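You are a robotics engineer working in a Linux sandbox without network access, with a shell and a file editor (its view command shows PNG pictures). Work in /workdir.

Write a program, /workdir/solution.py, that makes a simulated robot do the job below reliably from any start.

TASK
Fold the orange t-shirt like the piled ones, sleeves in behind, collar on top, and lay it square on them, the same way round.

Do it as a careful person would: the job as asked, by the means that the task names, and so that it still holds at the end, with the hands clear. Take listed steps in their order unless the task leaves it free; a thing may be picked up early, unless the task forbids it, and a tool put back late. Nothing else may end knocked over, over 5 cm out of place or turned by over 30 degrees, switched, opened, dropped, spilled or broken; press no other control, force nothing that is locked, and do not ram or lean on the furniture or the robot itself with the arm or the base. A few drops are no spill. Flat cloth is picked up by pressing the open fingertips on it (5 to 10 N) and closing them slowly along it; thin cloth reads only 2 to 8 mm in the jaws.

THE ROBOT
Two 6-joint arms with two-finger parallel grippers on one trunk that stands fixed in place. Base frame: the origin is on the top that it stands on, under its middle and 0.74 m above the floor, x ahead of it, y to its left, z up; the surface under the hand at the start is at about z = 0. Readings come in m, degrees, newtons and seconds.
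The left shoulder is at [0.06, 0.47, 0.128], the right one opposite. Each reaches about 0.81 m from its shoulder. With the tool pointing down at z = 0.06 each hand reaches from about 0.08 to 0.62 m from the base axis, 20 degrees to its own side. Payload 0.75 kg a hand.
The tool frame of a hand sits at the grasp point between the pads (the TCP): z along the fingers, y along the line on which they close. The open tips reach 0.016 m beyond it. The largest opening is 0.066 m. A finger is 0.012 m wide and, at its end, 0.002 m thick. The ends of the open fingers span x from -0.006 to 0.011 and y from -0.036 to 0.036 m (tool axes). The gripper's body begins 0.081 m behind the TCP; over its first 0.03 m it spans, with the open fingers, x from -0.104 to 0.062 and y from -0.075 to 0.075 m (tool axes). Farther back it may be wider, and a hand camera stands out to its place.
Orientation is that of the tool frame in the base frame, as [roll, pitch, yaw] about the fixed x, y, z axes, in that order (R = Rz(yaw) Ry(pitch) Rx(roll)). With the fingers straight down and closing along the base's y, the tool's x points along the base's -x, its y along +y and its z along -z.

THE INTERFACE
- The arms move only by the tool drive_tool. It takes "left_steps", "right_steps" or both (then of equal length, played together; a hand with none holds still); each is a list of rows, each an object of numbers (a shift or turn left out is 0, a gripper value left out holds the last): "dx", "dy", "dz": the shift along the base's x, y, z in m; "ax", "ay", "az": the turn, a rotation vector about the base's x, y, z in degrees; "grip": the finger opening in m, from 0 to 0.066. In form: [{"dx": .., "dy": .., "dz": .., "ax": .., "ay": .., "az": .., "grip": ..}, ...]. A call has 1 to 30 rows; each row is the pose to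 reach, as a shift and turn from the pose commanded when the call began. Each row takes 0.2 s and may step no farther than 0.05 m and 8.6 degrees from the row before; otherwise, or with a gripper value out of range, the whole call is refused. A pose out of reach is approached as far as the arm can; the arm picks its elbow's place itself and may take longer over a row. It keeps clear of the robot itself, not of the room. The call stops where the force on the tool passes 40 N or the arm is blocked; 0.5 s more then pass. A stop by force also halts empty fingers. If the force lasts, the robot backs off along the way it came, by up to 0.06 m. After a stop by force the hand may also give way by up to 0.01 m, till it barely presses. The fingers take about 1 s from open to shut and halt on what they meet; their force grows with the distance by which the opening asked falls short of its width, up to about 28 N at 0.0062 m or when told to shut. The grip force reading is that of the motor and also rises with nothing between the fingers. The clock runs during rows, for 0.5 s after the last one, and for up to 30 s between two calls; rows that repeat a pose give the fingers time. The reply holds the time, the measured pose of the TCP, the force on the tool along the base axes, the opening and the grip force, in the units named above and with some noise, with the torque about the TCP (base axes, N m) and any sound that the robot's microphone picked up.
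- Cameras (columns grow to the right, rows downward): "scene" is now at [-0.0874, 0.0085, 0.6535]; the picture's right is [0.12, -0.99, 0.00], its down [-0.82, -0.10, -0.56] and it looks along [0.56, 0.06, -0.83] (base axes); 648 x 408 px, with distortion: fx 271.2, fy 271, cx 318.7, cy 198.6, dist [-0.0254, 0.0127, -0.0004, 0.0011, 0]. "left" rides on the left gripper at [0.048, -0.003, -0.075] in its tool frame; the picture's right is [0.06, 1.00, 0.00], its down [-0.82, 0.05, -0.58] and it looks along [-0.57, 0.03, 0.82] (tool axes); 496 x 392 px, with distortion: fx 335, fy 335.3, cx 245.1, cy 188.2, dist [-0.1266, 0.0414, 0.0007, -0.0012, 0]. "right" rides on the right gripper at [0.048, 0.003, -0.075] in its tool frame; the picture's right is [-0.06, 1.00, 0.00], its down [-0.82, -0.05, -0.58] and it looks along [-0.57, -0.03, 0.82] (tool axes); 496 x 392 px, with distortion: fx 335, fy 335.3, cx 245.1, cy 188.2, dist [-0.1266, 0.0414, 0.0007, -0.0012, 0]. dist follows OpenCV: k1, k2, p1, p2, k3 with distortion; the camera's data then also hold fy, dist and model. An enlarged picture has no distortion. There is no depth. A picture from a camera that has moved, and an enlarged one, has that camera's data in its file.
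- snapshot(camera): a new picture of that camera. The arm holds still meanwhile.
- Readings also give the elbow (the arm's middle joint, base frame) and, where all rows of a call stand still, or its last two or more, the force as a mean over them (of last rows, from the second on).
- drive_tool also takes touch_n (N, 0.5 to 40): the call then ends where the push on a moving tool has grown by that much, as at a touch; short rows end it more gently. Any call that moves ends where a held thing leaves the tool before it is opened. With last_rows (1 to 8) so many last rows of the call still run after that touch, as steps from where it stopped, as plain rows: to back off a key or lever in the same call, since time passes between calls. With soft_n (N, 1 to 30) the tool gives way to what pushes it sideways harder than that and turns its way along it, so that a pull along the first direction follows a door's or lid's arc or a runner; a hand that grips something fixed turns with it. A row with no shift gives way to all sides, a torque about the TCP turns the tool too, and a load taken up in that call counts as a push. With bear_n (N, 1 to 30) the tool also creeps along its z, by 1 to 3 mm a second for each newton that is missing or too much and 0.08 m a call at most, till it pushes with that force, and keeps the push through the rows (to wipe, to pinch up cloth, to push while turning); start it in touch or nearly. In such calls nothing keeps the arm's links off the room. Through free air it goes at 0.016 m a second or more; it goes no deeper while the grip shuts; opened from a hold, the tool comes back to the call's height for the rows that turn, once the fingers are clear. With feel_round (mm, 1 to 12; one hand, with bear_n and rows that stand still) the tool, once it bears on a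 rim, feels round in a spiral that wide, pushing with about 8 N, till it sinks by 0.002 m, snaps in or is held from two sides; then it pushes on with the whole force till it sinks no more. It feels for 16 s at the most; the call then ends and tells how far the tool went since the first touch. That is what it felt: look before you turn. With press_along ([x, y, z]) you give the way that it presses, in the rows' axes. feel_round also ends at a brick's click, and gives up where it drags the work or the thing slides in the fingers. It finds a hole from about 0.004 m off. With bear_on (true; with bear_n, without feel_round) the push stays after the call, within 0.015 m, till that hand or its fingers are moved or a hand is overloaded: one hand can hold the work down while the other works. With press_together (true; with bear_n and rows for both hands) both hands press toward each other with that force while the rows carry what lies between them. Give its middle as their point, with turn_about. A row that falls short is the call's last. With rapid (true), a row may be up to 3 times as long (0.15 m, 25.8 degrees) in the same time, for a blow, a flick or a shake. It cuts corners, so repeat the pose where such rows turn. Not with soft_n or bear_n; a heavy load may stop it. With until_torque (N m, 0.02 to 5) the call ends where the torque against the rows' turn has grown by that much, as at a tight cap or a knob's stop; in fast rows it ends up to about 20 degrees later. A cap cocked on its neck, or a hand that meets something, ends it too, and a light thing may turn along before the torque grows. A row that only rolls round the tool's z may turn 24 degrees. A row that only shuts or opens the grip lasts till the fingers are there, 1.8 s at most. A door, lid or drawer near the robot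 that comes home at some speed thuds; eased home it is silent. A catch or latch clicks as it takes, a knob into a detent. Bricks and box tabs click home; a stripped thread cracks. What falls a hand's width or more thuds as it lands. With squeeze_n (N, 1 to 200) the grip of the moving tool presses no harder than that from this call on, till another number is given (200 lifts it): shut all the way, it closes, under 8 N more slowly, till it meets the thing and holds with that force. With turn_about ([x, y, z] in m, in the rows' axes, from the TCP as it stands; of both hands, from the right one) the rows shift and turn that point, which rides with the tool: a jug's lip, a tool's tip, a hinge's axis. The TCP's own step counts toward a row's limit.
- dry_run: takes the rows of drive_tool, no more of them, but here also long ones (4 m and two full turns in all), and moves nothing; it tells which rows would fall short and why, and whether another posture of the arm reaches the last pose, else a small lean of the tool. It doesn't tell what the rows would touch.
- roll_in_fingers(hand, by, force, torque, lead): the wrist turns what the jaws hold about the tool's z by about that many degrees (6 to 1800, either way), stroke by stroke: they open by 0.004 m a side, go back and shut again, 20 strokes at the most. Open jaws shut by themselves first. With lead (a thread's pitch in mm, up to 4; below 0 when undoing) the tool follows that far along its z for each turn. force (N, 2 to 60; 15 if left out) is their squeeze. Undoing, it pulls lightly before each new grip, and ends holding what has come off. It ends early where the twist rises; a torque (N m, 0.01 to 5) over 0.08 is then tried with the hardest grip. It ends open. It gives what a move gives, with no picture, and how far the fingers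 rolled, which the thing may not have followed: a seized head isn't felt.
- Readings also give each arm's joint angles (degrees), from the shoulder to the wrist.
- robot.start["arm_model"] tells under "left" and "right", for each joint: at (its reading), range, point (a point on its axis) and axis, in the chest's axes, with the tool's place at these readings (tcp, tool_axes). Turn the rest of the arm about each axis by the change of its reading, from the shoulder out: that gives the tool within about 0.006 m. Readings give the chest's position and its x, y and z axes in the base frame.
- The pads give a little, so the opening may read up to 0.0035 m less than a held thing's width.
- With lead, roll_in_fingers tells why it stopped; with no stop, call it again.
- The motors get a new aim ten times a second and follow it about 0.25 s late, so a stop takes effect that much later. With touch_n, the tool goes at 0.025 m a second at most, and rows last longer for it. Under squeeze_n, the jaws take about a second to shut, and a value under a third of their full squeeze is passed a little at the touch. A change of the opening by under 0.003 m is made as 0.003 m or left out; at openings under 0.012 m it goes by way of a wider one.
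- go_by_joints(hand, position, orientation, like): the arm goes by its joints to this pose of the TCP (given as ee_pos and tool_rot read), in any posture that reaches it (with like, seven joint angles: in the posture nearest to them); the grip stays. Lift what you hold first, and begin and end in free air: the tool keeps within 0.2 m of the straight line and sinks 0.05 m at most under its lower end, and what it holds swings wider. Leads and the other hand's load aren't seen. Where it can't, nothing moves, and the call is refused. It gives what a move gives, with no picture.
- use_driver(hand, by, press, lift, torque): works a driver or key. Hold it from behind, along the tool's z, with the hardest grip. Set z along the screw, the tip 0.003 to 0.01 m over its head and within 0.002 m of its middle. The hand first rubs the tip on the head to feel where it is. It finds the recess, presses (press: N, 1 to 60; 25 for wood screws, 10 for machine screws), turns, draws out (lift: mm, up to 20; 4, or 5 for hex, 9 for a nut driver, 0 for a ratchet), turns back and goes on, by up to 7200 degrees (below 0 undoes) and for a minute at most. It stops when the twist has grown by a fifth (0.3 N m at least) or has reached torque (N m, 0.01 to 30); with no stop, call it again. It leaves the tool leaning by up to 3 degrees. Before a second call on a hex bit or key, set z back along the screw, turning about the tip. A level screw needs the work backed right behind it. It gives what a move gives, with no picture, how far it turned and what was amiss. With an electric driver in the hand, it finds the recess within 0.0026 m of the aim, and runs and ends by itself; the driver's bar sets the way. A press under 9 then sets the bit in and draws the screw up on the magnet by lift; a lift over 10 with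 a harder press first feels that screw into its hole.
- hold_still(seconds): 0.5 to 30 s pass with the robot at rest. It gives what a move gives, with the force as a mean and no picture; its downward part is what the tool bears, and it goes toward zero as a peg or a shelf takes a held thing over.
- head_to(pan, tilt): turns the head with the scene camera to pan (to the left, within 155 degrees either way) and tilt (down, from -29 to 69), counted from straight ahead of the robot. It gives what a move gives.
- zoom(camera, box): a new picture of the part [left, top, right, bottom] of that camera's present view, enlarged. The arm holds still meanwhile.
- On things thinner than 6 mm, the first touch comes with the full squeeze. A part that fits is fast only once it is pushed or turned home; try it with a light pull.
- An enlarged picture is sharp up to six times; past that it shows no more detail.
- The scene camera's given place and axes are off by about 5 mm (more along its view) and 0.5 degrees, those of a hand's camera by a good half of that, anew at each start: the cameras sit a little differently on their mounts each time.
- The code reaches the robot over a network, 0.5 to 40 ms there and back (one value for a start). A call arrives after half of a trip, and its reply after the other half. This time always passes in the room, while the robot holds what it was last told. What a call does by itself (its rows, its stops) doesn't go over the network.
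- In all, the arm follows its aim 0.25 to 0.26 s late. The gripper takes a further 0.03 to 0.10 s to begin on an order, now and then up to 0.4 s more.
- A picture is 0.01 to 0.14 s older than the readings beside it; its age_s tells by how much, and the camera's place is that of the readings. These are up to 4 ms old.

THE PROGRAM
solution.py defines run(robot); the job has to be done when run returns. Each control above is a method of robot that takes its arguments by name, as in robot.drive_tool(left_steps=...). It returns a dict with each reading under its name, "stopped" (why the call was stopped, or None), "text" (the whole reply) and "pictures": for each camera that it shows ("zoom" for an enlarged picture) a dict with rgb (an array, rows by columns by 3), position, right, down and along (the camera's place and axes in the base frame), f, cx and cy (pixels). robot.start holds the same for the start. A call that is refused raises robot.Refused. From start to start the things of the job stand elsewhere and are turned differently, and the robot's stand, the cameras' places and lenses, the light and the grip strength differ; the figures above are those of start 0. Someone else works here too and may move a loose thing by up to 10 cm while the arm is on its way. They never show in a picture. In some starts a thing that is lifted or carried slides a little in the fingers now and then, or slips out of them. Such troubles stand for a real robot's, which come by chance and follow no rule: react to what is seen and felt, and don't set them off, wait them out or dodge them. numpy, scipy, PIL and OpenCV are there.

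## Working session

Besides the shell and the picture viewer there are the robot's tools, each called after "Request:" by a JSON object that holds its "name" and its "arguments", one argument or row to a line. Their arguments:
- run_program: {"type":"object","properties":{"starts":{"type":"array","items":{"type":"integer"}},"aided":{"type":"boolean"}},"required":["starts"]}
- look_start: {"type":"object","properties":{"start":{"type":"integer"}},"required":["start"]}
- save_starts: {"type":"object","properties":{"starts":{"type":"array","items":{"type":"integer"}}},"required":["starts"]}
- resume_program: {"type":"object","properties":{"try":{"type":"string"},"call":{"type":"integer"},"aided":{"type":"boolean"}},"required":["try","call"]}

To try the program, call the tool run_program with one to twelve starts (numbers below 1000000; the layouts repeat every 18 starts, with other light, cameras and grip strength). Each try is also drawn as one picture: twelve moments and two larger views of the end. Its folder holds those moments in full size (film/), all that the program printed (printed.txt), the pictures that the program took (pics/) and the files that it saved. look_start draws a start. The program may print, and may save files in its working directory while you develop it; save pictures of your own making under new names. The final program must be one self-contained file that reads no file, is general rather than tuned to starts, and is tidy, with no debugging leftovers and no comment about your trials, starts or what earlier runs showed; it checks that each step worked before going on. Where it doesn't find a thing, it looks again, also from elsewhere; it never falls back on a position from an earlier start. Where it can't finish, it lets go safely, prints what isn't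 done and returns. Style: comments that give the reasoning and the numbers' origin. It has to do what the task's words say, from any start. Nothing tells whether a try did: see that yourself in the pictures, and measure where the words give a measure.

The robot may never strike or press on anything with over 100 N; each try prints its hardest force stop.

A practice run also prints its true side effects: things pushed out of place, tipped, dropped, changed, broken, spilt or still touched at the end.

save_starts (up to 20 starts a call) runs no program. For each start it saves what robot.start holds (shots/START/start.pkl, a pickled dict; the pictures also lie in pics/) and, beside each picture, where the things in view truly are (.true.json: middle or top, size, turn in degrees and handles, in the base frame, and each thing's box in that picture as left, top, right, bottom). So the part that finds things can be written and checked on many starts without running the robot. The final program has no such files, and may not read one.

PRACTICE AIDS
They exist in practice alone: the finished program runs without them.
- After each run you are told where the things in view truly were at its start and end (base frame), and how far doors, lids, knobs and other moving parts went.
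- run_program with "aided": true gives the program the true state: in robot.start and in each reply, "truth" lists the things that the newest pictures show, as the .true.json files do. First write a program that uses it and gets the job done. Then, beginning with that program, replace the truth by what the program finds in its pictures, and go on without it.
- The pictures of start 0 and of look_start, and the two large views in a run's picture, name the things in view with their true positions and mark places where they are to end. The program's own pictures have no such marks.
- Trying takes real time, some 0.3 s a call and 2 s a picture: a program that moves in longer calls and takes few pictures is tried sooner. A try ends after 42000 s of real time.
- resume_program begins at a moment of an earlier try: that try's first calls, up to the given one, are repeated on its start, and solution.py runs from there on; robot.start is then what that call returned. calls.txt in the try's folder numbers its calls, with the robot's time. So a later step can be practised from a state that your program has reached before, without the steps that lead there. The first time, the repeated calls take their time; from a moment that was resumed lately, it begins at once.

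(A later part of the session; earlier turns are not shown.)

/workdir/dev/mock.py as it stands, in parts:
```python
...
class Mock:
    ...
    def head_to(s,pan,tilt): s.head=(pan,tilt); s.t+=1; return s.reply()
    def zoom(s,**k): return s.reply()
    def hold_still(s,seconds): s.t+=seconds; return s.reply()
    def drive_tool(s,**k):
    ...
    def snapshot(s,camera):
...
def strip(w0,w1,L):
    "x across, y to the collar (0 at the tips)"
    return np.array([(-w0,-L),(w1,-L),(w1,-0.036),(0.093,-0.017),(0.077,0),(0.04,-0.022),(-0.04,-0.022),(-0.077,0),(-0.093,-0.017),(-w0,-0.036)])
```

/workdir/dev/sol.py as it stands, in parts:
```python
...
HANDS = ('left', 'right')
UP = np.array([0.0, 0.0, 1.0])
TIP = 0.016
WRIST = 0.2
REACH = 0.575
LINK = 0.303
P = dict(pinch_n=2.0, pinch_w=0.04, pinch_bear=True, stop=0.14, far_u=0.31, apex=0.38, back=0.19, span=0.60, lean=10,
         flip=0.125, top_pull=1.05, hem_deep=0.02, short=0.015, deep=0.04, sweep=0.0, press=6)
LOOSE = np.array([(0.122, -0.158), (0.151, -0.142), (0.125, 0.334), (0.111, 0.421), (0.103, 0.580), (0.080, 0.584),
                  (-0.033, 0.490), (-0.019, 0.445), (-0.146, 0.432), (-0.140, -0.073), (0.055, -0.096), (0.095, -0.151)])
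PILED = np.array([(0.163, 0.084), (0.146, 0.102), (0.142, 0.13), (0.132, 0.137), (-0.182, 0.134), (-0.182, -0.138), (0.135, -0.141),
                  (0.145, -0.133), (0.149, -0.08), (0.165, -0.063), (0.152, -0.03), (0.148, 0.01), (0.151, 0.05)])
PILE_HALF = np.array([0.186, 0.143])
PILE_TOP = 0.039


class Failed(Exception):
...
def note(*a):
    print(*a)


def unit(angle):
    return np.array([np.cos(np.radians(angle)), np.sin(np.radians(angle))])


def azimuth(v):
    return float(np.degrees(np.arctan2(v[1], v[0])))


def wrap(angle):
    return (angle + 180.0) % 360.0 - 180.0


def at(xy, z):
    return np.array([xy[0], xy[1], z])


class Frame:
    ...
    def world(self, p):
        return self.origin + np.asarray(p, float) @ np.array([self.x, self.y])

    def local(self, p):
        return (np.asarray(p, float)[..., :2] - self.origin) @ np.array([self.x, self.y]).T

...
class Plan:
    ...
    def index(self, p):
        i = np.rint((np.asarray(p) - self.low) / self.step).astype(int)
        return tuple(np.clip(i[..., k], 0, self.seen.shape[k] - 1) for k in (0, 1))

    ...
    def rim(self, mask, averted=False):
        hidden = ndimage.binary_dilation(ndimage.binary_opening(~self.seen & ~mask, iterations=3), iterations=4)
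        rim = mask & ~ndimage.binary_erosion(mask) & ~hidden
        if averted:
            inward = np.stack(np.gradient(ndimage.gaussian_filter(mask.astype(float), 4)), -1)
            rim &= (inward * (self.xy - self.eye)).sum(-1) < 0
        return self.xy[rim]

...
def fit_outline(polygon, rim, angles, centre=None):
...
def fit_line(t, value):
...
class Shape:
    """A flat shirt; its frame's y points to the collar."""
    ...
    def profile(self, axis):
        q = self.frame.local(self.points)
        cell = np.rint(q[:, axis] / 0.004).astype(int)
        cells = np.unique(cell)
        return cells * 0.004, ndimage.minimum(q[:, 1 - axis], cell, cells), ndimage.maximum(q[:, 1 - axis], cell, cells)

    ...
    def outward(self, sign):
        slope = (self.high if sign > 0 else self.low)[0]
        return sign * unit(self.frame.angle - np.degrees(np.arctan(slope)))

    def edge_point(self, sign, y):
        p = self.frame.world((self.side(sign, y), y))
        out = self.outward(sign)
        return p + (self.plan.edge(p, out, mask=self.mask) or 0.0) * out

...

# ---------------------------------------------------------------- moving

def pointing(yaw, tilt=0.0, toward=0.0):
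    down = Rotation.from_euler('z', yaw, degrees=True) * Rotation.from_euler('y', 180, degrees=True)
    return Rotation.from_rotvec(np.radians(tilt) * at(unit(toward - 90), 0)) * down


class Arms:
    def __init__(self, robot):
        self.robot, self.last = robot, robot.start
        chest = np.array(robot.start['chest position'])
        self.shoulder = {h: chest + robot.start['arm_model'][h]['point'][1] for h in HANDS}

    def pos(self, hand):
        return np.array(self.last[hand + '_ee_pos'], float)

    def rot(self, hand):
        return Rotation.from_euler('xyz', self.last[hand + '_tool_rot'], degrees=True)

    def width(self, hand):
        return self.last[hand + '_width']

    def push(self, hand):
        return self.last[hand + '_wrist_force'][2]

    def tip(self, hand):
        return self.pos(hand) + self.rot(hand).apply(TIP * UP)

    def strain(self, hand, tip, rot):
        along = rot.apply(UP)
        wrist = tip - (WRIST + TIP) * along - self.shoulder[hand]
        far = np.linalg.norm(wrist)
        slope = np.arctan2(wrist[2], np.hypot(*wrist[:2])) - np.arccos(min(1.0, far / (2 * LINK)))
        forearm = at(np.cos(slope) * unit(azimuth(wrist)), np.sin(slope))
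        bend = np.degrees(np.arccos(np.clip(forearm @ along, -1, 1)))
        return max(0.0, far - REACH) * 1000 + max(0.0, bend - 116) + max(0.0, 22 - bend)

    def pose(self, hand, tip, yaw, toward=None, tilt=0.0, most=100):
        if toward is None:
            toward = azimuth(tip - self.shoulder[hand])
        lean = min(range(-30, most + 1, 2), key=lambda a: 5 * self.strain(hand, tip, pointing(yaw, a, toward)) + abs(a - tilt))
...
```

View /workdir/view/t.png

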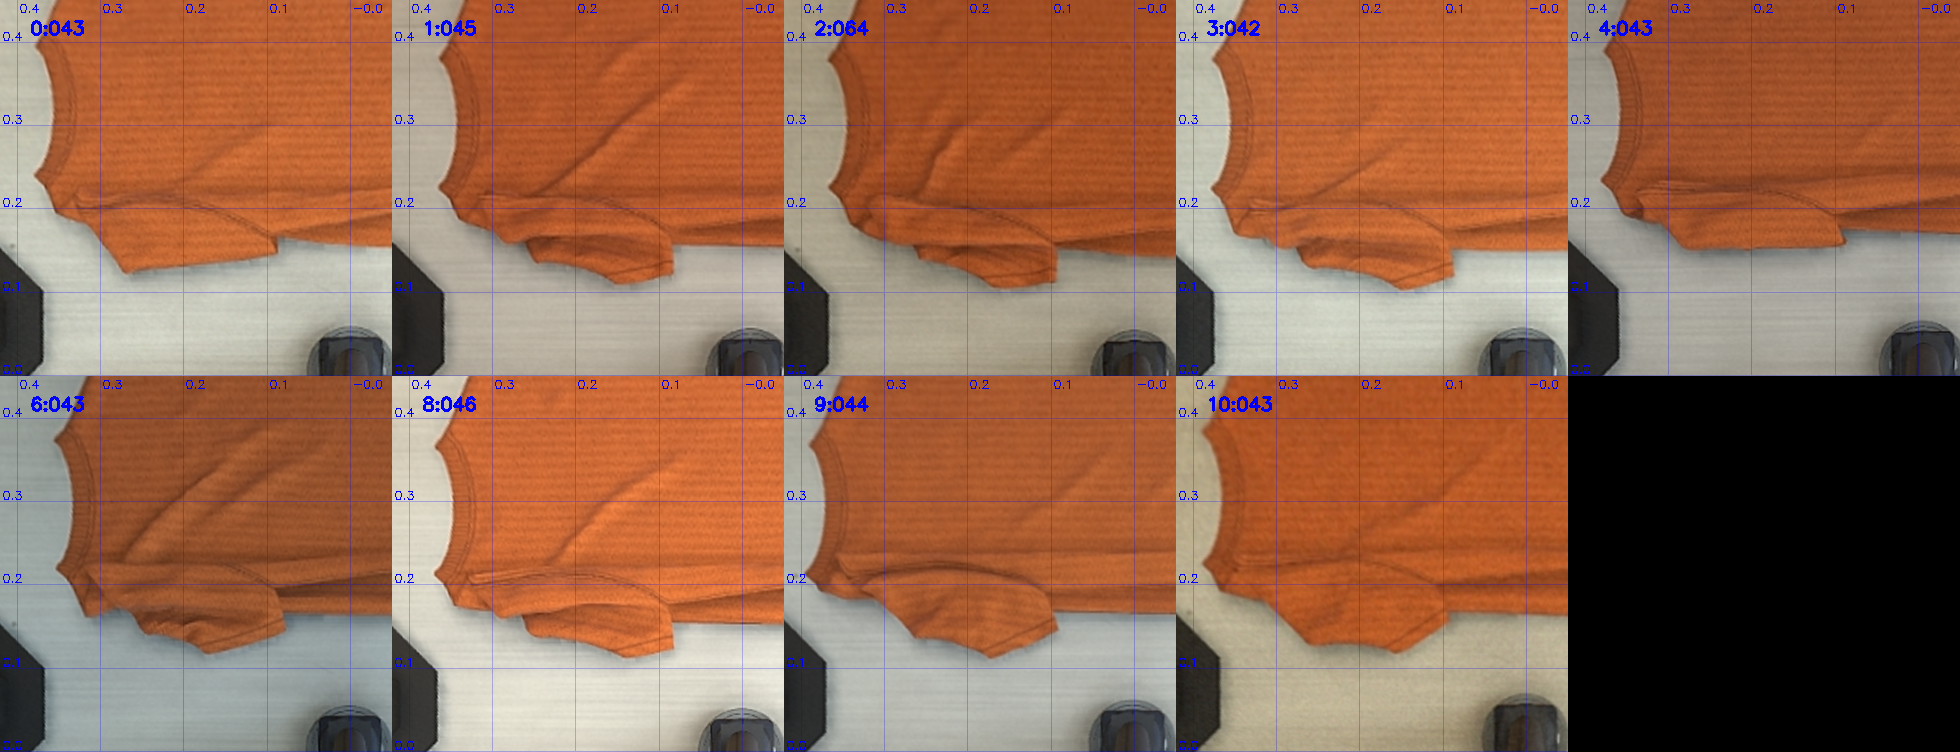

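```bash
cd /workdir; python - <<'E'
src=open('dev/sol.py').read()
head=src[:src.index('# ---------------------------------------------------------------- moving')]
import re
head=re.sub(r"P = dict\(.*?\)\n\n", """P = dict(s=0.16, stop=0.14, far_u=0.31, apex=0.44, flip=0.125, top_pull=1.05, hem_deep=0.026, short=0.064, deep=0.032, sweep=0.035, press=7,
         hem_sweep=0.03, fold_tilt=12, over=0.005, beyond=0.025, end_tilt=18)

""", head, flags=re.S, count=1)
head=head.replace("PILE_TOP = 0.039\n","PILE_TOP = 0.039\nHEAD = np.array([(0.04, 0.022), (0.077, 0.0), (0.093, 0.017), (0.14, 0.036)])\n")
body='''# ---------------------------------------------------------------- moving

def pointing(yaw):
    return Rotation.from_euler('z', yaw, degrees=True) * Rotation.from_euler('y', 180, degrees=True)


def leaned(rot, tilt, toward):
    return Rotation.from_rotvec(np.radians(tilt) * at(unit(toward - 90), 0)) * rot


def tcp(tip, rot):
    return tip - rot.apply(TIP * UP), rot


SWINGS = np.stack(np.meshgrid(np.arange(-132, 133, 3), np.arange(-99, 100, 3), [0]), -1).reshape(-1, 3)
SWUNG = Rotation.from_rotvec(SWINGS, degrees=True).apply(UP)
PRESS_DOWN = [0, 0, -1]


class Arms:
    def __init__(self, robot):
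        self.robot, self.last = robot, robot.start
        chest = np.array(robot.start['chest position'])
        self.shoulder = {h: chest + robot.start['arm_model'][h]['point'][1] for h in HANDS}

    def pos(self, hand):
        return np.array(self.last[hand + '_ee_pos'], float)

    def rot(self, hand):
        return Rotation.from_euler('xyz', self.last[hand + '_tool_rot'], degrees=True)

    def width(self, hand):
        return self.last[hand + '_width']

    def push(self, hand):
        return self.last[hand + '_wrist_force'][2]

    def tip(self, hand):
        return self.pos(hand) + self.rot(hand).apply(TIP * UP)

    def strain(self, hand, tip, along):
        wrist = tip - (WRIST + TIP) * along - self.shoulder[hand]
        far, flat = np.linalg.norm(wrist, axis=-1), np.linalg.norm(wrist[..., :2], axis=-1)
        slope = np.arctan2(wrist[..., 2], flat) - np.arccos(np.minimum(1.0, far / (2 * LINK)))
        cosine = np.cos(slope) * (wrist * along)[..., :2].sum(-1) / flat + np.sin(slope) * along[..., 2]
        bend = np.degrees(np.arccos(np.clip(cosine, -1, 1)))
        return np.maximum(0.0, far - REACH) * 1000 + np.maximum(0.0, bend - 116) + np.maximum(0.0, 22 - bend)

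    def pose(self, hand, tip, wish, stiff=(1, 3)):
        cost = 5 * self.strain(hand, tip, SWUNG @ wish.as_matrix().T) + np.linalg.norm(SWINGS[:, :2] * stiff, axis=1)
        return tcp(tip, wish * Rotation.from_rotvec(SWINGS[np.argmin(cost)], degrees=True))

    def touching(self, hand, xy, wish):
        rot = self.pose(hand, at(xy, 0.04), wish, (1000, 1))[1]
        along = rot.apply(UP)
        if self.strain(hand, at(xy, 0.04), along) > 15 or along[2] > -0.55:
            raise Failed('out of reach')
        return rot

    def drive(self, rows, **options):
        self.last = self.robot.drive_tool(**{h + '_steps': r for h, r in rows.items()}, **options)
        return self.last['stopped']

    def still(self, hands, rows, **options):
        try:
            return self.drive({h: rows for h in hands}, **options)
        except self.robot.Refused as refusal:
            note('  REFUSED', refusal)
            self.last = self.robot.hold_still(seconds=0.5)

    def follow(self, path, speed=0.2, grip=None, **options):
        hands = list(path[0])
        now = {h: (self.pos(h), self.rot(h)) for h in hands}
        poses = [now]
        for stop in path:
            stop = {h: (stop[h][0], now[h][1] if stop[h][1] is None else stop[h][1]) for h in hands}
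            count = max(max(np.linalg.norm(stop[h][0] - now[h][0]) / (0.2 * speed),
                            np.degrees((stop[h][1] * now[h][1].inv()).magnitude()) / 8.0) for h in hands)
            turn = {h: Slerp([0, 1], Rotation.concatenate([now[h][1], stop[h][1]])) for h in hands}
            for f in np.linspace(0, 1, max(1, int(np.ceil(count))) + 1)[1:]:
                poses.append({h: (now[h][0] + f * (stop[h][0] - now[h][0]), turn[h](f)) for h in hands})
            now = stop
        for first in range(0, len(poses) - 1, 30):
            rows = {h: [] for h in hands}
            for h in hands:
                p0, r0 = poses[first][h]
                for pose in poses[first + 1:first + 31]:
                    values = (*(pose[h][0] - p0), *(pose[h][1] * r0.inv()).as_rotvec(degrees=True))
                    rows[h].append(dict(zip(('dx', 'dy', 'dz', 'ax', 'ay', 'az'), map(float, values))))
                    if grip is not None:
                        rows[h][-1]['grip'] = grip
            if self.drive(rows, **options):
                return self.last['stopped']
        return None

    def shifted(self, hands, shift):
        return {h: (self.pos(h) + shift, None) for h in hands}


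# ---------------------------------------------------------------- the job

class Grip:
    def __init__(self, point, out, wish, end=None, margin=0.018, deep=0.026, tilt=6):
        self.point, self.out, self.wish, self.end = np.array(point), out, wish, end
        self.margin, self.deep, self.tilt = margin, deep, tilt


class Job:
    def __init__(self, robot):
        self.robot, self.arms = robot, Arms(robot)
        self.pile = None
        self.home = None

    def picture(self, camera='scene'):
        return self.robot.snapshot(camera=camera)['pictures'][camera]

    def park(self, hands=HANDS):
        arms = self.arms
        rise = {h: (at(arms.pos(h), max(arms.pos(h)[2], 0.12)), None) for h in hands}
        away = {}
        for h in hands:
            side = 1 if h == 'left' else -1
            away[h] = (np.array([0.24, side * 0.56, 0.3]), pointing(0))
        arms.follow([rise, away], speed=0.24)

    def shirt(self, z=0.006):
        plan = Plan(self.picture(), z)
        blobs = [b for b in plan.blobs() if np.linalg.norm(plan.xy[b].mean(0) - self.pile.origin) > 0.2]
        if not blobs:
            raise Failed('no shirt')
        return plan, max(blobs, key=np.sum)

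    def loose_shirt(self):
        plan, mask = self.shirt()
        frame, share = fit_outline(LOOSE, plan.rim(mask), range(-60, 61, 30))
        note('loose', frame, share)
        if share < 0.7:
            raise Failed('loose shirt not recognised')
        return frame

    def shape(self, collar_about, z=0.006, straight=1.0):
        shape = Shape(*self.shirt(z), collar_about, straight)
        note(shape)
        return shape

    def bear(self, hands, force, rows=5):
        arms = self.arms
        for _ in range(4):
            arms.still(hands, [{}] * rows, bear_n=force, press_along=PRESS_DOWN)
            if all(0.5 * force < arms.push(h) < force + 4 for h in hands):
                return
            rows = 3

    def slide(self, now, goal, spots, yaw, top=0.012, spread=0.0):
        arms = self.arms
        poses = lambda z: {h: arms.pose(h, at(now.world(spots[h]), z), pointing(yaw), (1, 1)) for h in spots}
        arms.follow([poses(top + 0.045)], speed=0.24, grip=0.012)
        arms.follow([poses(top)])
        self.bear(spots, 3)
        held = {h: now.local(arms.tip(h)) for h in spots}
        apart = {h: spread / 2 * unit(azimuth(held[h] - np.mean(list(held.values()), 0))) for h in spots}
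        turn = wrap(goal.angle - now.angle)
        path = []
        for f in (0.25, 0.5, 0.75, 1):
            frame = Frame(now.origin + f * (goal.origin - now.origin), now.angle + f * turn)
            path.append({h: arms.pose(h, at(frame.world(held[h] + min(1, 2 * f) * apart[h]), arms.tip(h)[2]), pointing(yaw + f * turn), (1, 1))
                         for h in spots})
        arms.follow(path, speed=0.15, bear_n=3, press_along=PRESS_DOWN)
        self.park()

    def close_up(self, hand, point, z=0.006):
        return Plan(self.picture(hand), z, point - 0.12, point + 0.12, 0.001)

    def viewing(self, xy, z, rot):
        """Where the fingertips stand, at height z, for the hand's camera to have xy between them in its picture."""
        eye, ray = rot.apply([0.048, 0, -0.075 - TIP]), rot.apply([-0.45, 0, 0.89])
        ahead = (eye - ray * (z + eye[2]) / ray[2])[:2]
        return at(xy - ahead * min(1.0, 0.05 / max(np.linalg.norm(ahead), 1e-6)), z)

    def aim(self, grips, opening):
        arms = self.arms
        centre = lambda g: g.point + (opening / 2 - g.deep) * g.out
        rot = {h: arms.touching(h, centre(g), g.wish) for h, g in grips.items()}
        probe = {h: g.point - (0.0 if g.end is None else 0.012 * g.end) for h, g in grips.items()}
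        view = {h: self.viewing(centre(g), 0.04, rot[h]) for h, g in grips.items()}
        arms.follow([{h: tcp(view[h] - 0.1 * rot[h].apply(UP), rot[h]) for h in grips}], speed=0.24, grip=opening)
        far = {h: self.close_up(h, g.point).edge(probe[h], g.out, 0.045, 0.05) for h, g in grips.items()}
        arms.follow([{h: tcp(view[h], rot[h]) for h in grips}], speed=0.24)
        poses = {}
        for h, g in grips.items():
            plan = self.close_up(h, g.point)
            near = plan.edge(probe[h], g.out, 0.035, 0.04)
            slope = 0.0 if None in (near, far[h]) else float(np.clip((far[h] - near) / 0.1, -0.15, 0.15))
            g.point = g.point + (near or 0.0) * g.out
            along = None if g.end is None else plan.edge(g.point - (g.deep - 0.008) * g.out, g.end, 0.02, 0.06)
            if along is not None:
                g.point = g.point + (along - g.margin) * g.end
            note('  aim', h, 'far', far[h] and round(far[h], 4), 'near', near and round(near, 4), 'tilt', round(np.degrees(slope), 1), 'along', along and round(along, 4))
            poses[h] = (centre(g) - 0.036 * slope * g.out, leaned(rot[h], g.tilt - np.degrees(slope), azimuth(-g.out)))
        return poses

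    def grasp(self, grips):
        arms, force = self.arms, P['press']
        opening = max(g.deep for g in grips.values()) + 0.013
        for _ in range(3):
            poses = self.aim(grips, opening)
            for z in (0.03, 0.003):
                arms.follow([{h: tcp(at(xy, z + opening / 2 * np.radians(grips[h].tilt)), rot) for h, (xy, rot) in poses.items()}], speed=0.1)
            self.bear(grips, force, 4)
            for h in grips:
                self.picture(h)
            for width in (opening / 2, 0.0):
                arms.still(grips, [{'grip': width}], bear_n=force, press_along=PRESS_DOWN)
            weak = [h for h in grips if arms.last[h + '_gripper_force'] < 20]
            if weak:
                arms.still(weak, [{'grip': 0.0}])
            for h in grips:
                self.picture(h)
            grips = {h: g for h, g in grips.items() if arms.width(h) < 0.0008}
            if not grips:
                return
            note('  MISSED', list(grips))
            arms.follow([arms.shifted(grips, 0.04 * UP)])
            for g in grips.values():
                g.tilt += 4
        raise Failed('missed')

    def carry(self, path, speed=0.2):
        if self.arms.follow(path, speed=speed):
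            raise Failed(self.arms.last['stopped'])
        self.picture()

    def release(self, hands, sweep=None):
        arms = self.arms
        arms.still(hands, [{'grip': 0.035 if sweep is None else 0.02}])
        if sweep is not None:
            arms.follow([arms.shifted(hands, sweep)], speed=0.1)
        arms.follow([{h: (arms.pos(h) - arms.rot(h).apply(0.05 * UP) + 0.02 * UP, None) for h in hands}], grip=0.035)

    def find_pile(self, top=PILE_TOP):
        near = np.array([0.4, -0.6]) if self.pile is None else self.pile.origin
        self.robot.head_to(pan=0.6 * azimuth(near), tilt=46)
        plan = Plan(self.picture(), top)
        mask = min(plan.blobs(), key=lambda b: np.linalg.norm(plan.xy[b].mean(0) - near))
        fit, share = fit_outline(PILED, plan.rim(mask, averted=True), range(-30, 31, 15), plan.xy[mask].mean(0))
        if self.pile is None or abs(wrap(fit.angle - self.pile.angle)) < 30:
            self.pile = fit
        note('pile', self.pile, share, getattr(self.robot, 'piles', ''))
        self.robot.head_to(pan=0, tilt=50)
        return self.pile

    def shove(self, goal):
        arms, now = self.arms, self.pile
        turn = np.radians(wrap(goal.angle - now.angle))
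        chord = now.local(goal.origin)
        way = unit(azimuth(chord) - np.degrees(turn) / 2)
        length = np.linalg.norm(chord) / np.sinc(turn / 2 / np.pi)
        axis = int(abs(way[1]) > abs(way[0]))
        normal = np.sign(way[axis]) * np.eye(2)[axis]
        along = np.array([normal[1], -normal[0]])
        depth = PILE_HALF[axis] + 0.006
        offset = (0.045 * turn / length - depth * (way @ along)) / (way @ normal)
        offset = np.clip(offset, 0.045 - PILE_HALF[1 - axis], PILE_HALF[1 - axis] - 0.045)
        note('  shove', now, goal, normal, offset)

        def pose(f, gap, z):
            frame = Frame(now.world(f * length * np.sinc(f * turn / 2 / np.pi) * unit(azimuth(way) + np.degrees(f * turn) / 2)), now.angle + np.degrees(f * turn))
            yaw = frame.angle + azimuth(normal)
            return {'right': arms.pose('right', at(frame.world(offset * along - (depth + gap) * normal), z), leaned(pointing(yaw), 10, yaw), (1000, 1))}
        arms.follow([{'right': (at(arms.pos('right'), max(0.14, arms.pos('right')[2])), None)}, pose(0, 0.03, 0.12), pose(0, 0.03, 0.008)], speed=0.24, grip=0.066)
        self.bear(['right'], 4)
        z = arms.tip('right')[2]
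        arms.follow([pose(f, 0, z) for f in np.linspace(0, 1, 6)], speed=0.1, bear_n=4, press_along=PRESS_DOWN)
        arms.follow([pose(1, 0.03, 0.02), pose(1, 0.04, 0.13)])
        self.pile = goal
        self.park(['right'])

    def move_pile(self, goal, top, near, turn):
        for _ in range(5):
            now = self.find_pile(top)
            way, angle = goal.origin - now.origin, wrap(goal.angle - now.angle)
            if np.linalg.norm(way) < near and abs(angle) < turn:
                return
            part = 0.55 if np.linalg.norm(way) > 0.3 else 1.0
            self.shove(Frame(now.origin + part * way, now.angle + part * angle))
        raise Failed('pile')

    def pinch(self, spot, yaw):
        arms = self.arms
        rot = arms.touching('left', spot, pointing(yaw))
        force = 2.0
        arms.follow([{'left': tcp(at(spot, 0.05), rot)}], speed=0.24, grip=0.04)
        for _ in range(4):
            arms.follow([{'left': tcp(at(spot, 0.013), rot)}], speed=0.1)
            self.bear(['left'], force, 6)
            for width in (0.02, 0.0):
                arms.still(['left'], [{'grip': width}])
            self.picture('left')
            note('  pinch', force, arms.width('left'))
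            if 0.001 < arms.width('left') < 0.0047:
                return
            force = force + 1 if arms.width('left') < 0.001 else max(1.5, force - 1)
            arms.still(['left'], [{'grip': 0.04}])
            arms.follow([arms.shifted(['left'], 0.02 * UP)])
        raise Failed('shoulder')

    def make_room(self):
        loose = self.loose_shirt()
        self.slide(loose, Frame((0.30, 0.02), -19), {'left': (0.037, 0.38), 'right': (0.035, 0.019)}, loose.angle)
        if self.pile.world(PILED)[:, 1].max() > -0.33:
            self.home = self.find_pile()
            self.move_pile(Frame(self.home.origin - (0, 0.14), self.home.angle), PILE_TOP, 0.05, 20)

    def first_side(self):
        arms, s = self.arms, P['s']
        loose = self.loose_shirt()
        edge = Frame(loose.origin, loose.angle - 59)
        if s > 0.13:
            self.grasp({'left': Grip(edge.world((s, 0)), -edge.y, pointing(edge.angle), edge.x, 0.028, 0.024)})
        elif s > 0:
            self.pinch(edge.world((s, 0.02)), edge.angle + 90)
        else:
            self.pinch(loose.world((0.008, 0.023)), loose.angle + 19)
        flap = {'left': 0.055 + 0.83 * s if s else 0.045, 'right': 0.08}
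        span = 0.596 - 0.55 * s if s else 0.6
        self.carry([arms.shifted(['left'], 0.06 * UP), {'left': (arms.pos('left') + [0, 0.12 + 0.9 * s, 0.15 + 0.4 * s], pointing(-80 if s > 0.13 else -40))}])
        self.grasp({'right': Grip(loose.world((0.045, -0.094)), unit(loose.angle - 96), pointing(loose.angle - 6), unit(loose.angle - 6))})
        fold = 0.165
        y = {'left': span - 0.3 + 0.25 * s, 'right': -0.3 + 0.25 * s}

        def tips(x, z, lean, slack=0.0, flipped=0.0):
            poses = {}
            for h in HANDS:
                f = min(flap[h], 0.08)
                tip = np.array([fold + x(f), y[h] * (1 - slack), z(f)]) + (flap[h] - f) * np.array([-np.sin(np.radians(lean)), 0, np.cos(np.radians(lean))])
                poses[h] = arms.pose(h, tip, pointing(-90 + (55 * flipped if h == 'left' and s > 0.13 else 0)), (1, 5))
            return poses

        def sheet(x, z, lean=0, slack=0.0):
            return tips(lambda f: x - f * np.sin(np.radians(lean)), lambda f: z + f * np.cos(np.radians(lean)), lean, slack)
        self.carry([arms.shifted(HANDS, 0.05 * UP), sheet(0.17, 0.19, slack=0.17), sheet(0.22, 0.32), sheet(0.32, 0.46), sheet(0.42 - 0.12 * s, 0.51 - 0.15 * s)])
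        self.robot.head_to(pan=0, tilt=25)
        self.picture()
        self.robot.head_to(pan=0, tilt=50)
        stop = P['stop']
        self.carry([sheet(0.385, 0.41, 5), sheet(0.09, 0.13, 25), tips(lambda f: 0.5 * stop - 0.008 - f, lambda f: stop, 30)])
        self.carry([tips(lambda f: 0.0, lambda f: max(0.9 * f + 0.005, 0.6 * stop), -5, flipped=0.2),
                    tips(lambda f: 0.6 * f, lambda f: 0.5 * f + 0.01, -52, flipped=0.65), tips(lambda f: f - 0.01, lambda f: 0.018, -90, flipped=1)])
        self.release(HANDS)
        self.park()

    def sleeve(self):
        arms = self.arms
        for end in (P['flip'], 0.05, None):
            shape = self.shape(90, straight=0.33)
            if shape.length < 0.64 or shape.area < 0.235:
                raise Failed('not flat')
            y, low, _ = shape.profile(1)
            lower = (y > y[0] + 0.04) & (y < y[0] + 0.36)
            fold = shape.high[0] * y + np.median((low - shape.high[0] * y)[lower])
            beyond = ndimage.uniform_filter1d(fold - low, 3) * (y > y[0] + 0.36)
            note('  sleeve sticks out', beyond.max(), 'at', shape.collar[1] - y[np.argmax(beyond)])
            if beyond.max() < 0.02 or end is None or P['s'] > 0.13:
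                return shape
            k = int(np.median(np.flatnonzero(beyond > 0.5 * beyond.max())))
            out, wish = -shape.outward(1), pointing(shape.frame.angle - 90)
            deep = float(np.clip(beyond[k] - 0.018, 0.014, 0.022))
            base = shape.frame.world((fold[k], y[k]))
            self.grasp({'left': Grip(base + beyond[k] * out, out, wish, deep=deep)})
            base = base + ((arms.tip('left')[:2] - base) @ shape.frame.y) * shape.frame.y
            tip = lambda x, z: {'left': arms.pose('left', at(base - x * out, z), wish)}
            self.carry([tip(-0.5 * beyond[k], 0.04), tip(0.25 * end, 0.03 + 0.4 * end), tip(0.72 * end, 0.03 + 0.25 * end), tip(end, 0.025)])
            self.release(['left'])
            self.park(['left'])

    def second_side(self, shape):
        arms, top, hem = self.arms, 'left', 'right'
        frame = shape.frame
        x, _, head = shape.profile(0)
        station = min(shape.collar[0] + P['far_u'], x[-1] - 0.025)
        near = np.abs(x - station + 0.01) < 0.025
        line = np.polyfit(x[near], head[near], 1)
        out = frame.angle + np.clip(90 + np.degrees(np.arctan(line[0])), 45, 65)
        yaws = {top: out - 90, hem: frame.angle + 90}
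        self.grasp({top: Grip(frame.world((station, np.polyval(line, station))), unit(out), pointing(yaws[top])),
                    hem: Grip(shape.edge_point(1, shape.end(1, False) + 0.018), shape.outward(1), pointing(yaws[hem]), -frame.y)})
        # the fold line: origin at its shoulder end
        y = shape.collar[1] - 0.04
        aim = {top: (shape.collar[0] - shape.side(-1, y)) / 2 + 0.21, hem: 0.28}
        ends = frame.world([(shape.side(-1, y) + aim[top], y), (shape.side(-1, shape.foot) + aim[hem], shape.foot)])
        line = Frame(ends[0], azimuth(ends[0] - ends[1]) - 90)
        held = {h: line.local(arms.tip(h)) for h in HANDS}
        turn = {top: 2 * wrap(line.angle - out), hem: 0.0}
        pull = {top: P['top_pull'], hem: 0.87}
        note('  flap', held, turn, aim)
        more = dict.fromkeys(HANDS, 0.0)

        def tips(across, up, f, z=0.018):
            place = lambda h: line.world((across * held[h][0] * (pull[h] if across < 0 else 1) - more[h], held[h][1]))
            return {h: arms.pose(h, at(place(h), z + up * held[h][0]), pointing(yaws[h] + f * turn[h]), (1, 1)) for h in HANDS}
        self.carry([tips(0.95, 0.15, 0.05), tips(0.55, 0.55, 0.25), tips(0, 0.8, 0.5), tips(-0.35, 0.45, 0.75), tips(-0.6, 0.13, 1)])
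        plan = Plan(self.picture(), 0.008)
        stations, widths = [], []
        for y in np.arange(-0.06, -0.62, -0.03):
            ends = [plan.edge(line.world((x, y)), side * line.x, 0.06, 0.09) for x, side in ((0, 1), (-0.28, -1))]
            if None not in ends:
                stations.append(y)
                widths.append(0.28 + sum(ends))
        note('  widths', np.round(stations, 2), np.round(widths, 3))
        if len(stations) >= 8:
            width = fit_line(np.array(stations), np.array(widths))
            for h, y in ((top, -0.06), (hem, -0.6)):
                more[h] = float(np.clip(2 * (np.polyval(width, y) + 0.004 - aim[h]), 0, 0.6 * held[h][0]))
        else:
            more = {h: 0.3 * held[h][0] for h in HANDS}
        note('  more', more)
        self.carry([tips(-0.6, 0, 1)])
        self.release(HANDS)
        self.park()

    def line_up(self):
        shape = self.shape(90)
        middle = lambda y: ((shape.side(1, y) + shape.side(-1, y)) / 2, y)
        now = Frame(shape.frame.world(middle(shape.foot)), shape.frame.angle)
        self.slide(now, Frame((0.30, -0.045), -4), {'left': (0, shape.length - 0.11), 'right': (0, 0.05)}, now.angle, 0.014,
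                   spread=float(np.clip(0.69 - shape.length, 0.005, 0.03)))

    def collar_line(self, plan, frame, guess, stations, reach):
        found = [plan.edge(frame.world((guess - np.interp(abs(u), *HEAD.T), u)), frame.x, reach, reach) for u in stations]
        found = [f for f in found if f is not None]
        note('  collar line', round(guess, 3), np.round(found, 3))
        return guess + np.median(found) if len(found) >= 3 else None

    def halve(self):
        arms = self.arms
        shape = self.shape(86)
        along, grips = shape.frame.y, {}
        wish = pointing(shape.frame.angle)
        for h, sign in zip(HANDS, (-1, 1)):
            y = shape.end(sign, False)
            grips[h] = Grip(shape.frame.world((shape.side(sign, y + 0.04) - sign * 0.022, y)), -along, wish, shape.outward(sign), 0.022, P['hem_deep'], 9)
        self.grasp(grips)
        frame = Frame((arms.tip('left') + arms.tip('right')) / 2, azimuth(along))
        side = {h: frame.local(arms.tip(h))[1] for h in HANDS}
        tips = lambda x, z, stiff=(1, 3): {h: arms.pose(h, at(frame.world((x, side[h])), z), wish, stiff) for h in HANDS}
        apex, back = P['apex'], -0.22 - frame.origin[1]
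        self.carry([tips(-0.01, 0.05), tips(0.6 * back, 0.5 * apex), tips(back, apex)])
        guess = back + 0.455 - (apex - 0.38) * 1.1
        collar = self.collar_line(Plan(self.picture(), 0.006), frame, guess, np.arange(-0.12, 0.121, 0.015), 0.1) or guess
        goal = collar - P['short']
        self.carry([tips(goal - 0.33, 0.33), tips(goal - 0.16, 0.19, (1, 2)), tips(goal - 0.035, 0.06, (1, 1))])
        seen = [self.collar_line(self.close_up(h, frame.world((collar, side[h]))), frame, collar, side[h] + np.sign(side[h]) * np.arange(-0.06, 0.011, 0.01), 0.04)
                for h in HANDS]
        goal = np.mean([c for c in seen if c is not None] or [collar]) - P['short']
        self.carry([tips(goal, 0.024, (1, 1))], 0.1)
        for h in HANDS:
            self.picture(h)
        self.release(HANDS, at(P['hem_sweep'] * along, 0.01) if P['hem_sweep'] else None)
        self.park()

    def aside(self):
        shape = self.shape(86, 0.012)
        self.slide(shape.frame, Frame((0.32, 0.245), 13), {'left': (0.06, 0.095), 'right': (-0.06, -0.12)}, shape.frame.angle, 0.022)

    def fetch(self):
        self.home = self.home or self.find_pile()
        self.move_pile(Frame((0.39, -0.165), np.clip(self.home.angle + 25, 10, 15)), PILE_TOP, 0.025, 8)

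    def place(self):
        arms, pile = self.arms, self.pile
        shape = self.shape(103, 0.012)
        frame, deep, margin = shape.frame, P['deep'], 0.028
        sign = {'left': 1, 'right': -1}
        # the motor sides face each other, so the hands lean apart
        wish = lambda h, angle, apart: leaned(pointing(angle + 90 + sign[h] * 90), apart, angle + 90 + sign[h] * 90)
        grips = {}
        for h in HANDS:
            y = shape.end(sign[h], False)
            grips[h] = Grip(frame.world((shape.side(sign[h], y + 0.04) - sign[h] * margin, y)), -frame.y, wish(h, frame.angle, 12),
                            shape.outward(sign[h]), margin, deep, P['fold_tilt'])
        self.grasp(grips)
        start = Frame((arms.tip('left') + arms.tip('right')) / 2, frame.angle)
        span = np.linalg.norm(arms.tip('left') - arms.tip('right'))
        hang = shape.length - deep
        end = Frame(pile.world((-0.182 + deep - P['over'], 0)), pile.angle + 90)

        def tips(where, y, z, tilt=0.0):
            return {h: arms.pose(h, at(where.world((sign[h] * span / 2, y)), z), leaned(wish(h, where.angle, 12), tilt, where.angle - 90)) for h in HANDS}
        high = hang + PILE_TOP + 0.035
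        self.carry([tips(start, 0.01, 0.06), tips(start, 0.07, 0.24), tips(start, 0.1, high)])
        first, last = Frame(start.world((0, 0.1)), start.angle), Frame(end.world((0, -hang - P['beyond'])), end.angle)
        turn = wrap(last.angle - first.angle)
        self.carry([tips(Frame(first.origin + f * (last.origin - first.origin), first.angle + f * turn), 0, high) for f in (0.25, 0.5, 0.75, 1)], 0.15)
        over = lambda x, z, tilt=P['end_tilt']: tips(end, -x, PILE_TOP + z, tilt)
        self.carry([over(hang + P['beyond'] - 0.01, hang + 0.005), over(0.83 * hang, 0.9 * hang), over(0.52 * hang, 0.63 * hang)], 0.12)
        self.carry([over(0.2 * hang, 0.31 * hang), over(0.03, 0.06)], 0.12)
        for h in HANDS:
            self.picture(h)
        self.carry([over(0, 0.018)], 0.1)
        for h in HANDS:
            self.picture(h)
        self.release(HANDS, at(-P['sweep'] * pile.x, 0.006) if P['sweep'] else None)
        self.park()
        self.picture()
        self.robot.zoom(camera='scene', box=[280, 100, 520, 320])

    def restore(self):
        self.move_pile(self.home, 0.055, 0.022, 12)
'''
open('dev/sol.py','w').write(head+body)
E
cat > dev/t2.py <<'E'
import sys; sys.path.insert(0,'/workdir/dev')
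import mock,sol,rig; from sol import *
rig.log=print
half=np.array([(-0.143,-0.63),(0.2485,-0.63),(0.2485,-0.25),(0.31,-0.25),(0.373,-0.11),(0.214,0),(0.093,0.043),(0.077,0.06),(0.04,0.038),(-0.04,0.038),(-0.077,0.06),(-0.093,0.043),(-0.143,0.025)])
sleeve=np.array([(-0.1,0),(-0.2,-0.08),(-0.17,-0.22),(-0.1,-0.25)])
for v,pile in [(dict(),Frame((0.47,-0.68),-19)),(dict(s=0.06),Frame((0.34,-0.56),19)),(dict(s=0),Frame((0.44,-0.41),0))]:
    P.update(v); print('=====',v)
    m=mock.Mock(); job=Job(rig.Spy(m) if len(sys.argv)>1 else m); m.pile=[(pile.world(PILED),0.039)]
    m.polys=[(Frame((0.44,-0.22 if pile.origin[1]<-0.5 else -0.02),5).world(LOOSE),0.006)]
    old,olds=job.slide,job.shove
    def slide(now,goal,*a,**k):
        old(now,goal,*a,**k); m.polys=[(goal.world(now.local(m.polys[0][0])),0.006)]
    def shove(goal): olds(goal); m.pile=[(goal.world(PILED),0.039)]
    job.slide,job.shove=slide,shove
    job.park(); job.find_pile(); job.make_room(); job.first_side(); print('-- second')
    f=Frame((0.308,0.35),0); m.polys=[(f.world(half),0.006),(f.world(sleeve),0.006)]; job.sleeve(); m.polys.pop(); job.second_side(job.sleeve()); print('-- halve')
    m.polys=[(Frame((0.308,0.41),0).world(mock.strip(0.143,0.143,0.69)),0.006)]; job.line_up(); job.halve()
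    m.polys=[(Frame((0.32,0.17),-4).world(mock.strip(0.143,0.143,0.36)),0.006)]
    for n in ('aside','fetch','place','restore'): print('--',n); getattr(job,n)()
    print('t',m.t)
E
python dev/t2.py 2>&1 | grep -E '!!|^t|Error|^--|==|Failed|line' | cut -c1-200
```

```text
===== {}
-- second
-- halve
  collar line 0.205 []
  collar line 0.205 []
  collar line 0.205 []
-- aside
-- fetch
-- place
   !! left 1 [0.5  0.12 0.16] far 0.620 ... [0.5  0.12 0.16] far 0.620
   !! left 1 [0.5  0.12 0.12] far 0.606 ... [0.5  0.12 0.12] far 0.606
   !! left 1 [0.47 0.11 0.05] far 0.604 ... [0.47 0.11 0.05] far 0.604
   !! left 1 [0.47 0.11 0.04] far 0.602 ... [0.47 0.11 0.04] far 0.602
-- restore
  File "/workdir/dev/t2.py", line 19, in <module>
  File "/workdir/dev/sol.py", line 727, in restore
  File "/workdir/dev/sol.py", line 505, in move_pile
    raise Failed('pile')
sol.Failed: pile
```

```bash
cd /workdir; python - <<'E'
s=open('dev/sol.py').read()
s=s.replace("rot = {h: arms.touching(h, centre(g), g.wish) for h, g in grips.items()}","rot = {h: arms.touching(h, centre(g), leaned(g.wish, g.tilt, azimuth(-g.out))) for h, g in grips.items()}")
s=s.replace("leaned(rot[h], g.tilt - np.degrees(slope), azimuth(-g.out))","leaned(rot[h], np.degrees(slope), azimuth(g.out))")
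s=s.replace("wish(h, frame.angle, 12),","wish(h, frame.angle, 0 if h == 'left' else 22),")
open('dev/sol.py','w').write(s)
t=open('dev/t2.py').read()
t=t.replace("def shove(goal): olds(goal); m.pile=[(goal.world(PILED),0.039)]","def shove(goal): olds(goal); m.pile=[(goal.world(PILED),m.pile[0][1])]")
t=t.replace("print('--',n); getattr(job,n)()","print('--',n); getattr(job,n)(); m.pile=[(m.pile[0][0],0.055 if n=='place' else 0.039)]")
open('dev/t2.py','w').write(t)
E
python dev/t2.py 2>&1 | grep -E '!!|^t|Error|^--|==|Failed|line|pile|shove' | cut -c1-200
```

```text
===== {}
pile Frame([ 0.471 -0.682], -18.9) 1.0 
-- second
   !! right 1 [ 0.57 -0.28  0.16] far 0.605 ... [ 0.57 -0.28  0.16] far 0.605
-- halve
   !! left 1 [ 0.16 -0.05  0.15] far 0.606 ... [ 0.16 -0.05  0.15] far 0.606
  collar line 0.205 []
  collar line 0.205 []
  collar line 0.205 []
-- aside
-- fetch
pile Frame([ 0.471 -0.682], -18.9) 1.0 
pile Frame([ 0.471 -0.682], -18.9) 1.0 
  shove Frame([ 0.471 -0.682], -18.9) Frame([ 0.427 -0.398], -3.0) [0. 1.] 0.09989314161276008
pile Frame([ 0.428 -0.399], -2.9) 1.0 
  shove Frame([ 0.428 -0.399], -2.9) Frame([ 0.39  -0.165], 10.0) [0. 1.] 0.057658269150857686
pile Frame([ 0.391 -0.165], 10.0) 1.0 
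-- place
   !! left 2 [0.46 0.1  0.16] far 0.606 ... [0.47 0.08 0.15] far 0.623
   !! left 1 [0.47 0.09 0.12] far 0.609 ... [0.47 0.09 0.12] far 0.609
-- restore
pile Frame([ 0.391 -0.166], 9.9) 1.0 
  shove Frame([ 0.391 -0.166], 9.9) Frame([ 0.435 -0.449], -5.9) [-0. -1.] -0.025791978636829808
pile Frame([ 0.436 -0.45 ], -5.9) 1.0 
  shove Frame([ 0.436 -0.45 ], -5.9) Frame([ 0.471 -0.682], -18.9) [-0. -1.] 0.010241423276868378
pile Frame([ 0.473 -0.683], -18.9) 1.0 
t 224.3000000000001
===== {'s': 0.06}
pile Frame([ 0.341 -0.561], 18.9) 1.0 
-- second
   !! right 1 [ 0.57 -0.28  0.16] far 0.605 ... [ 0.57 -0.28  0.16] far 0.605
-- halve
   !! left 1 [ 0.16 -0.05  0.15] far 0.606 ... [ 0.16 -0.05  0.15] far 0.606
  collar line 0.205 []
  collar line 0.205 []
  collar line 0.205 []
-- aside
-- fetch
pile Frame([ 0.341 -0.561], 18.9) 1.0 
pile Frame([ 0.341 -0.561], 18.9) 1.0 
  shove Frame([ 0.341 -0.561], 18.9) Frame([ 0.368 -0.343], 16.8) [0. 1.] -0.07769086279795591
pile Frame([ 0.369 -0.344], 16.7) 1.0 
  shove Frame([ 0.369 -0.344], 16.7) Frame([ 0.39  -0.165], 15.0) [0. 1.] -0.06985673157258239
pile Frame([ 0.391 -0.166], 15.0) 1.0 
-- place
   !! left 2 [0.46 0.1  0.16] far 0.606 ... [0.47 0.08 0.15] far 0.623
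   !! left 1 [0.47 0.09 0.12] far 0.609 ... [0.47 0.09 0.12] far 0.609
   !! right 1 [ 0.35 -0.02  0.41] far 0.601 ... [ 0.35 -0.02  0.41] far 0.601
-- restore
pile Frame([ 0.391 -0.166], 15.0) 1.0 
  shove Frame([ 0.391 -0.166], 15.0) Frame([ 0.364 -0.383], 17.2) [-0. -1.] -0.055627723737155896
pile Frame([ 0.365 -0.384], 17.2) 1.0 
  shove Frame([ 0.365 -0.384], 17.2) Frame([ 0.341 -0.561], 18.9) [-0. -1.] -0.06321806014130263
pile Frame([ 0.343 -0.562], 18.9) 1.0 
t 246.90000000000015
===== {'s': 0}
pile Frame([ 0.441 -0.411], 0.1) 1.0 
pile Frame([ 0.441 -0.41 ], 0.2) 1.0 
pile Frame([ 0.441 -0.411], 0.3) 1.0 
  shove Frame([ 0.441 -0.411], 0.3) Frame([ 0.441 -0.55 ], 0.2) [-0. -1.] -0.0007309340234509298
pile Frame([ 0.443 -0.552], 0.2) 1.0 
-- second
   !! right 1 [ 0.57 -0.28  0.16] far 0.605 ... [ 0.57 -0.28  0.16] far 0.605
-- halve
   !! left 1 [ 0.16 -0.05  0.15] far 0.606 ... [ 0.16 -0.05  0.15] far 0.606
  collar line 0.205 []
  collar line 0.205 []
  collar line 0.205 []
-- aside
-- fetch
pile Frame([ 0.443 -0.552], 0.2) 1.0 
  shove Frame([ 0.443 -0.552], 0.2) Frame([ 0.414 -0.339], 8.3) [0. 1.] 0.03897042426831815
pile Frame([ 0.415 -0.339], 8.3) 1.0 
  shove Frame([ 0.415 -0.339], 8.3) Frame([ 0.39  -0.165], 15.0) [0. 1.] 0.020703366900247676
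pile Frame([ 0.391 -0.166], 15.0) 1.0 
-- place
   !! left 2 [0.46 0.1  0.16] far 0.606 ... [0.47 0.08 0.15] far 0.623
   !! left 1 [0.47 0.09 0.12] far 0.609 ... [0.47 0.09 0.12] far 0.609
   !! right 1 [ 0.35 -0.02  0.41] far 0.601 ... [ 0.35 -0.02  0.41] far 0.601
-- restore
pile Frame([ 0.391 -0.166], 15.0) 1.0 
  shove Frame([ 0.391 -0.166], 15.0) Frame([ 0.441 -0.41 ], 0.2) [-0. -1.] -0.03602056305644585
pile Frame([ 0.443 -0.411], 0.2) 1.0 
t 248.70000000000013
```

```bash
cd /workdir; python - <<'E'
import cv2,numpy as np
r='runs/010_start3/pics/'
def c(n,x0,y0,x1,y1): 
    im=cv2.imread(r+n+'_scene.png')[y0:y1,x0:x1]; return cv2.resize(im,(900,600),interpolation=cv2.INTER_CUBIC)
g=lambda im:(255*(im/255.)**0.6).astype(np.uint8)
cv2.imwrite('view/s.png',g(np.vstack([np.hstack([c('000',200,50,500,250),c('109',160,100,460,300)]),np.hstack([c('106',200,30,620,310),c('022',130,50,430,250)])])))
E
```

```text
(no output)
```

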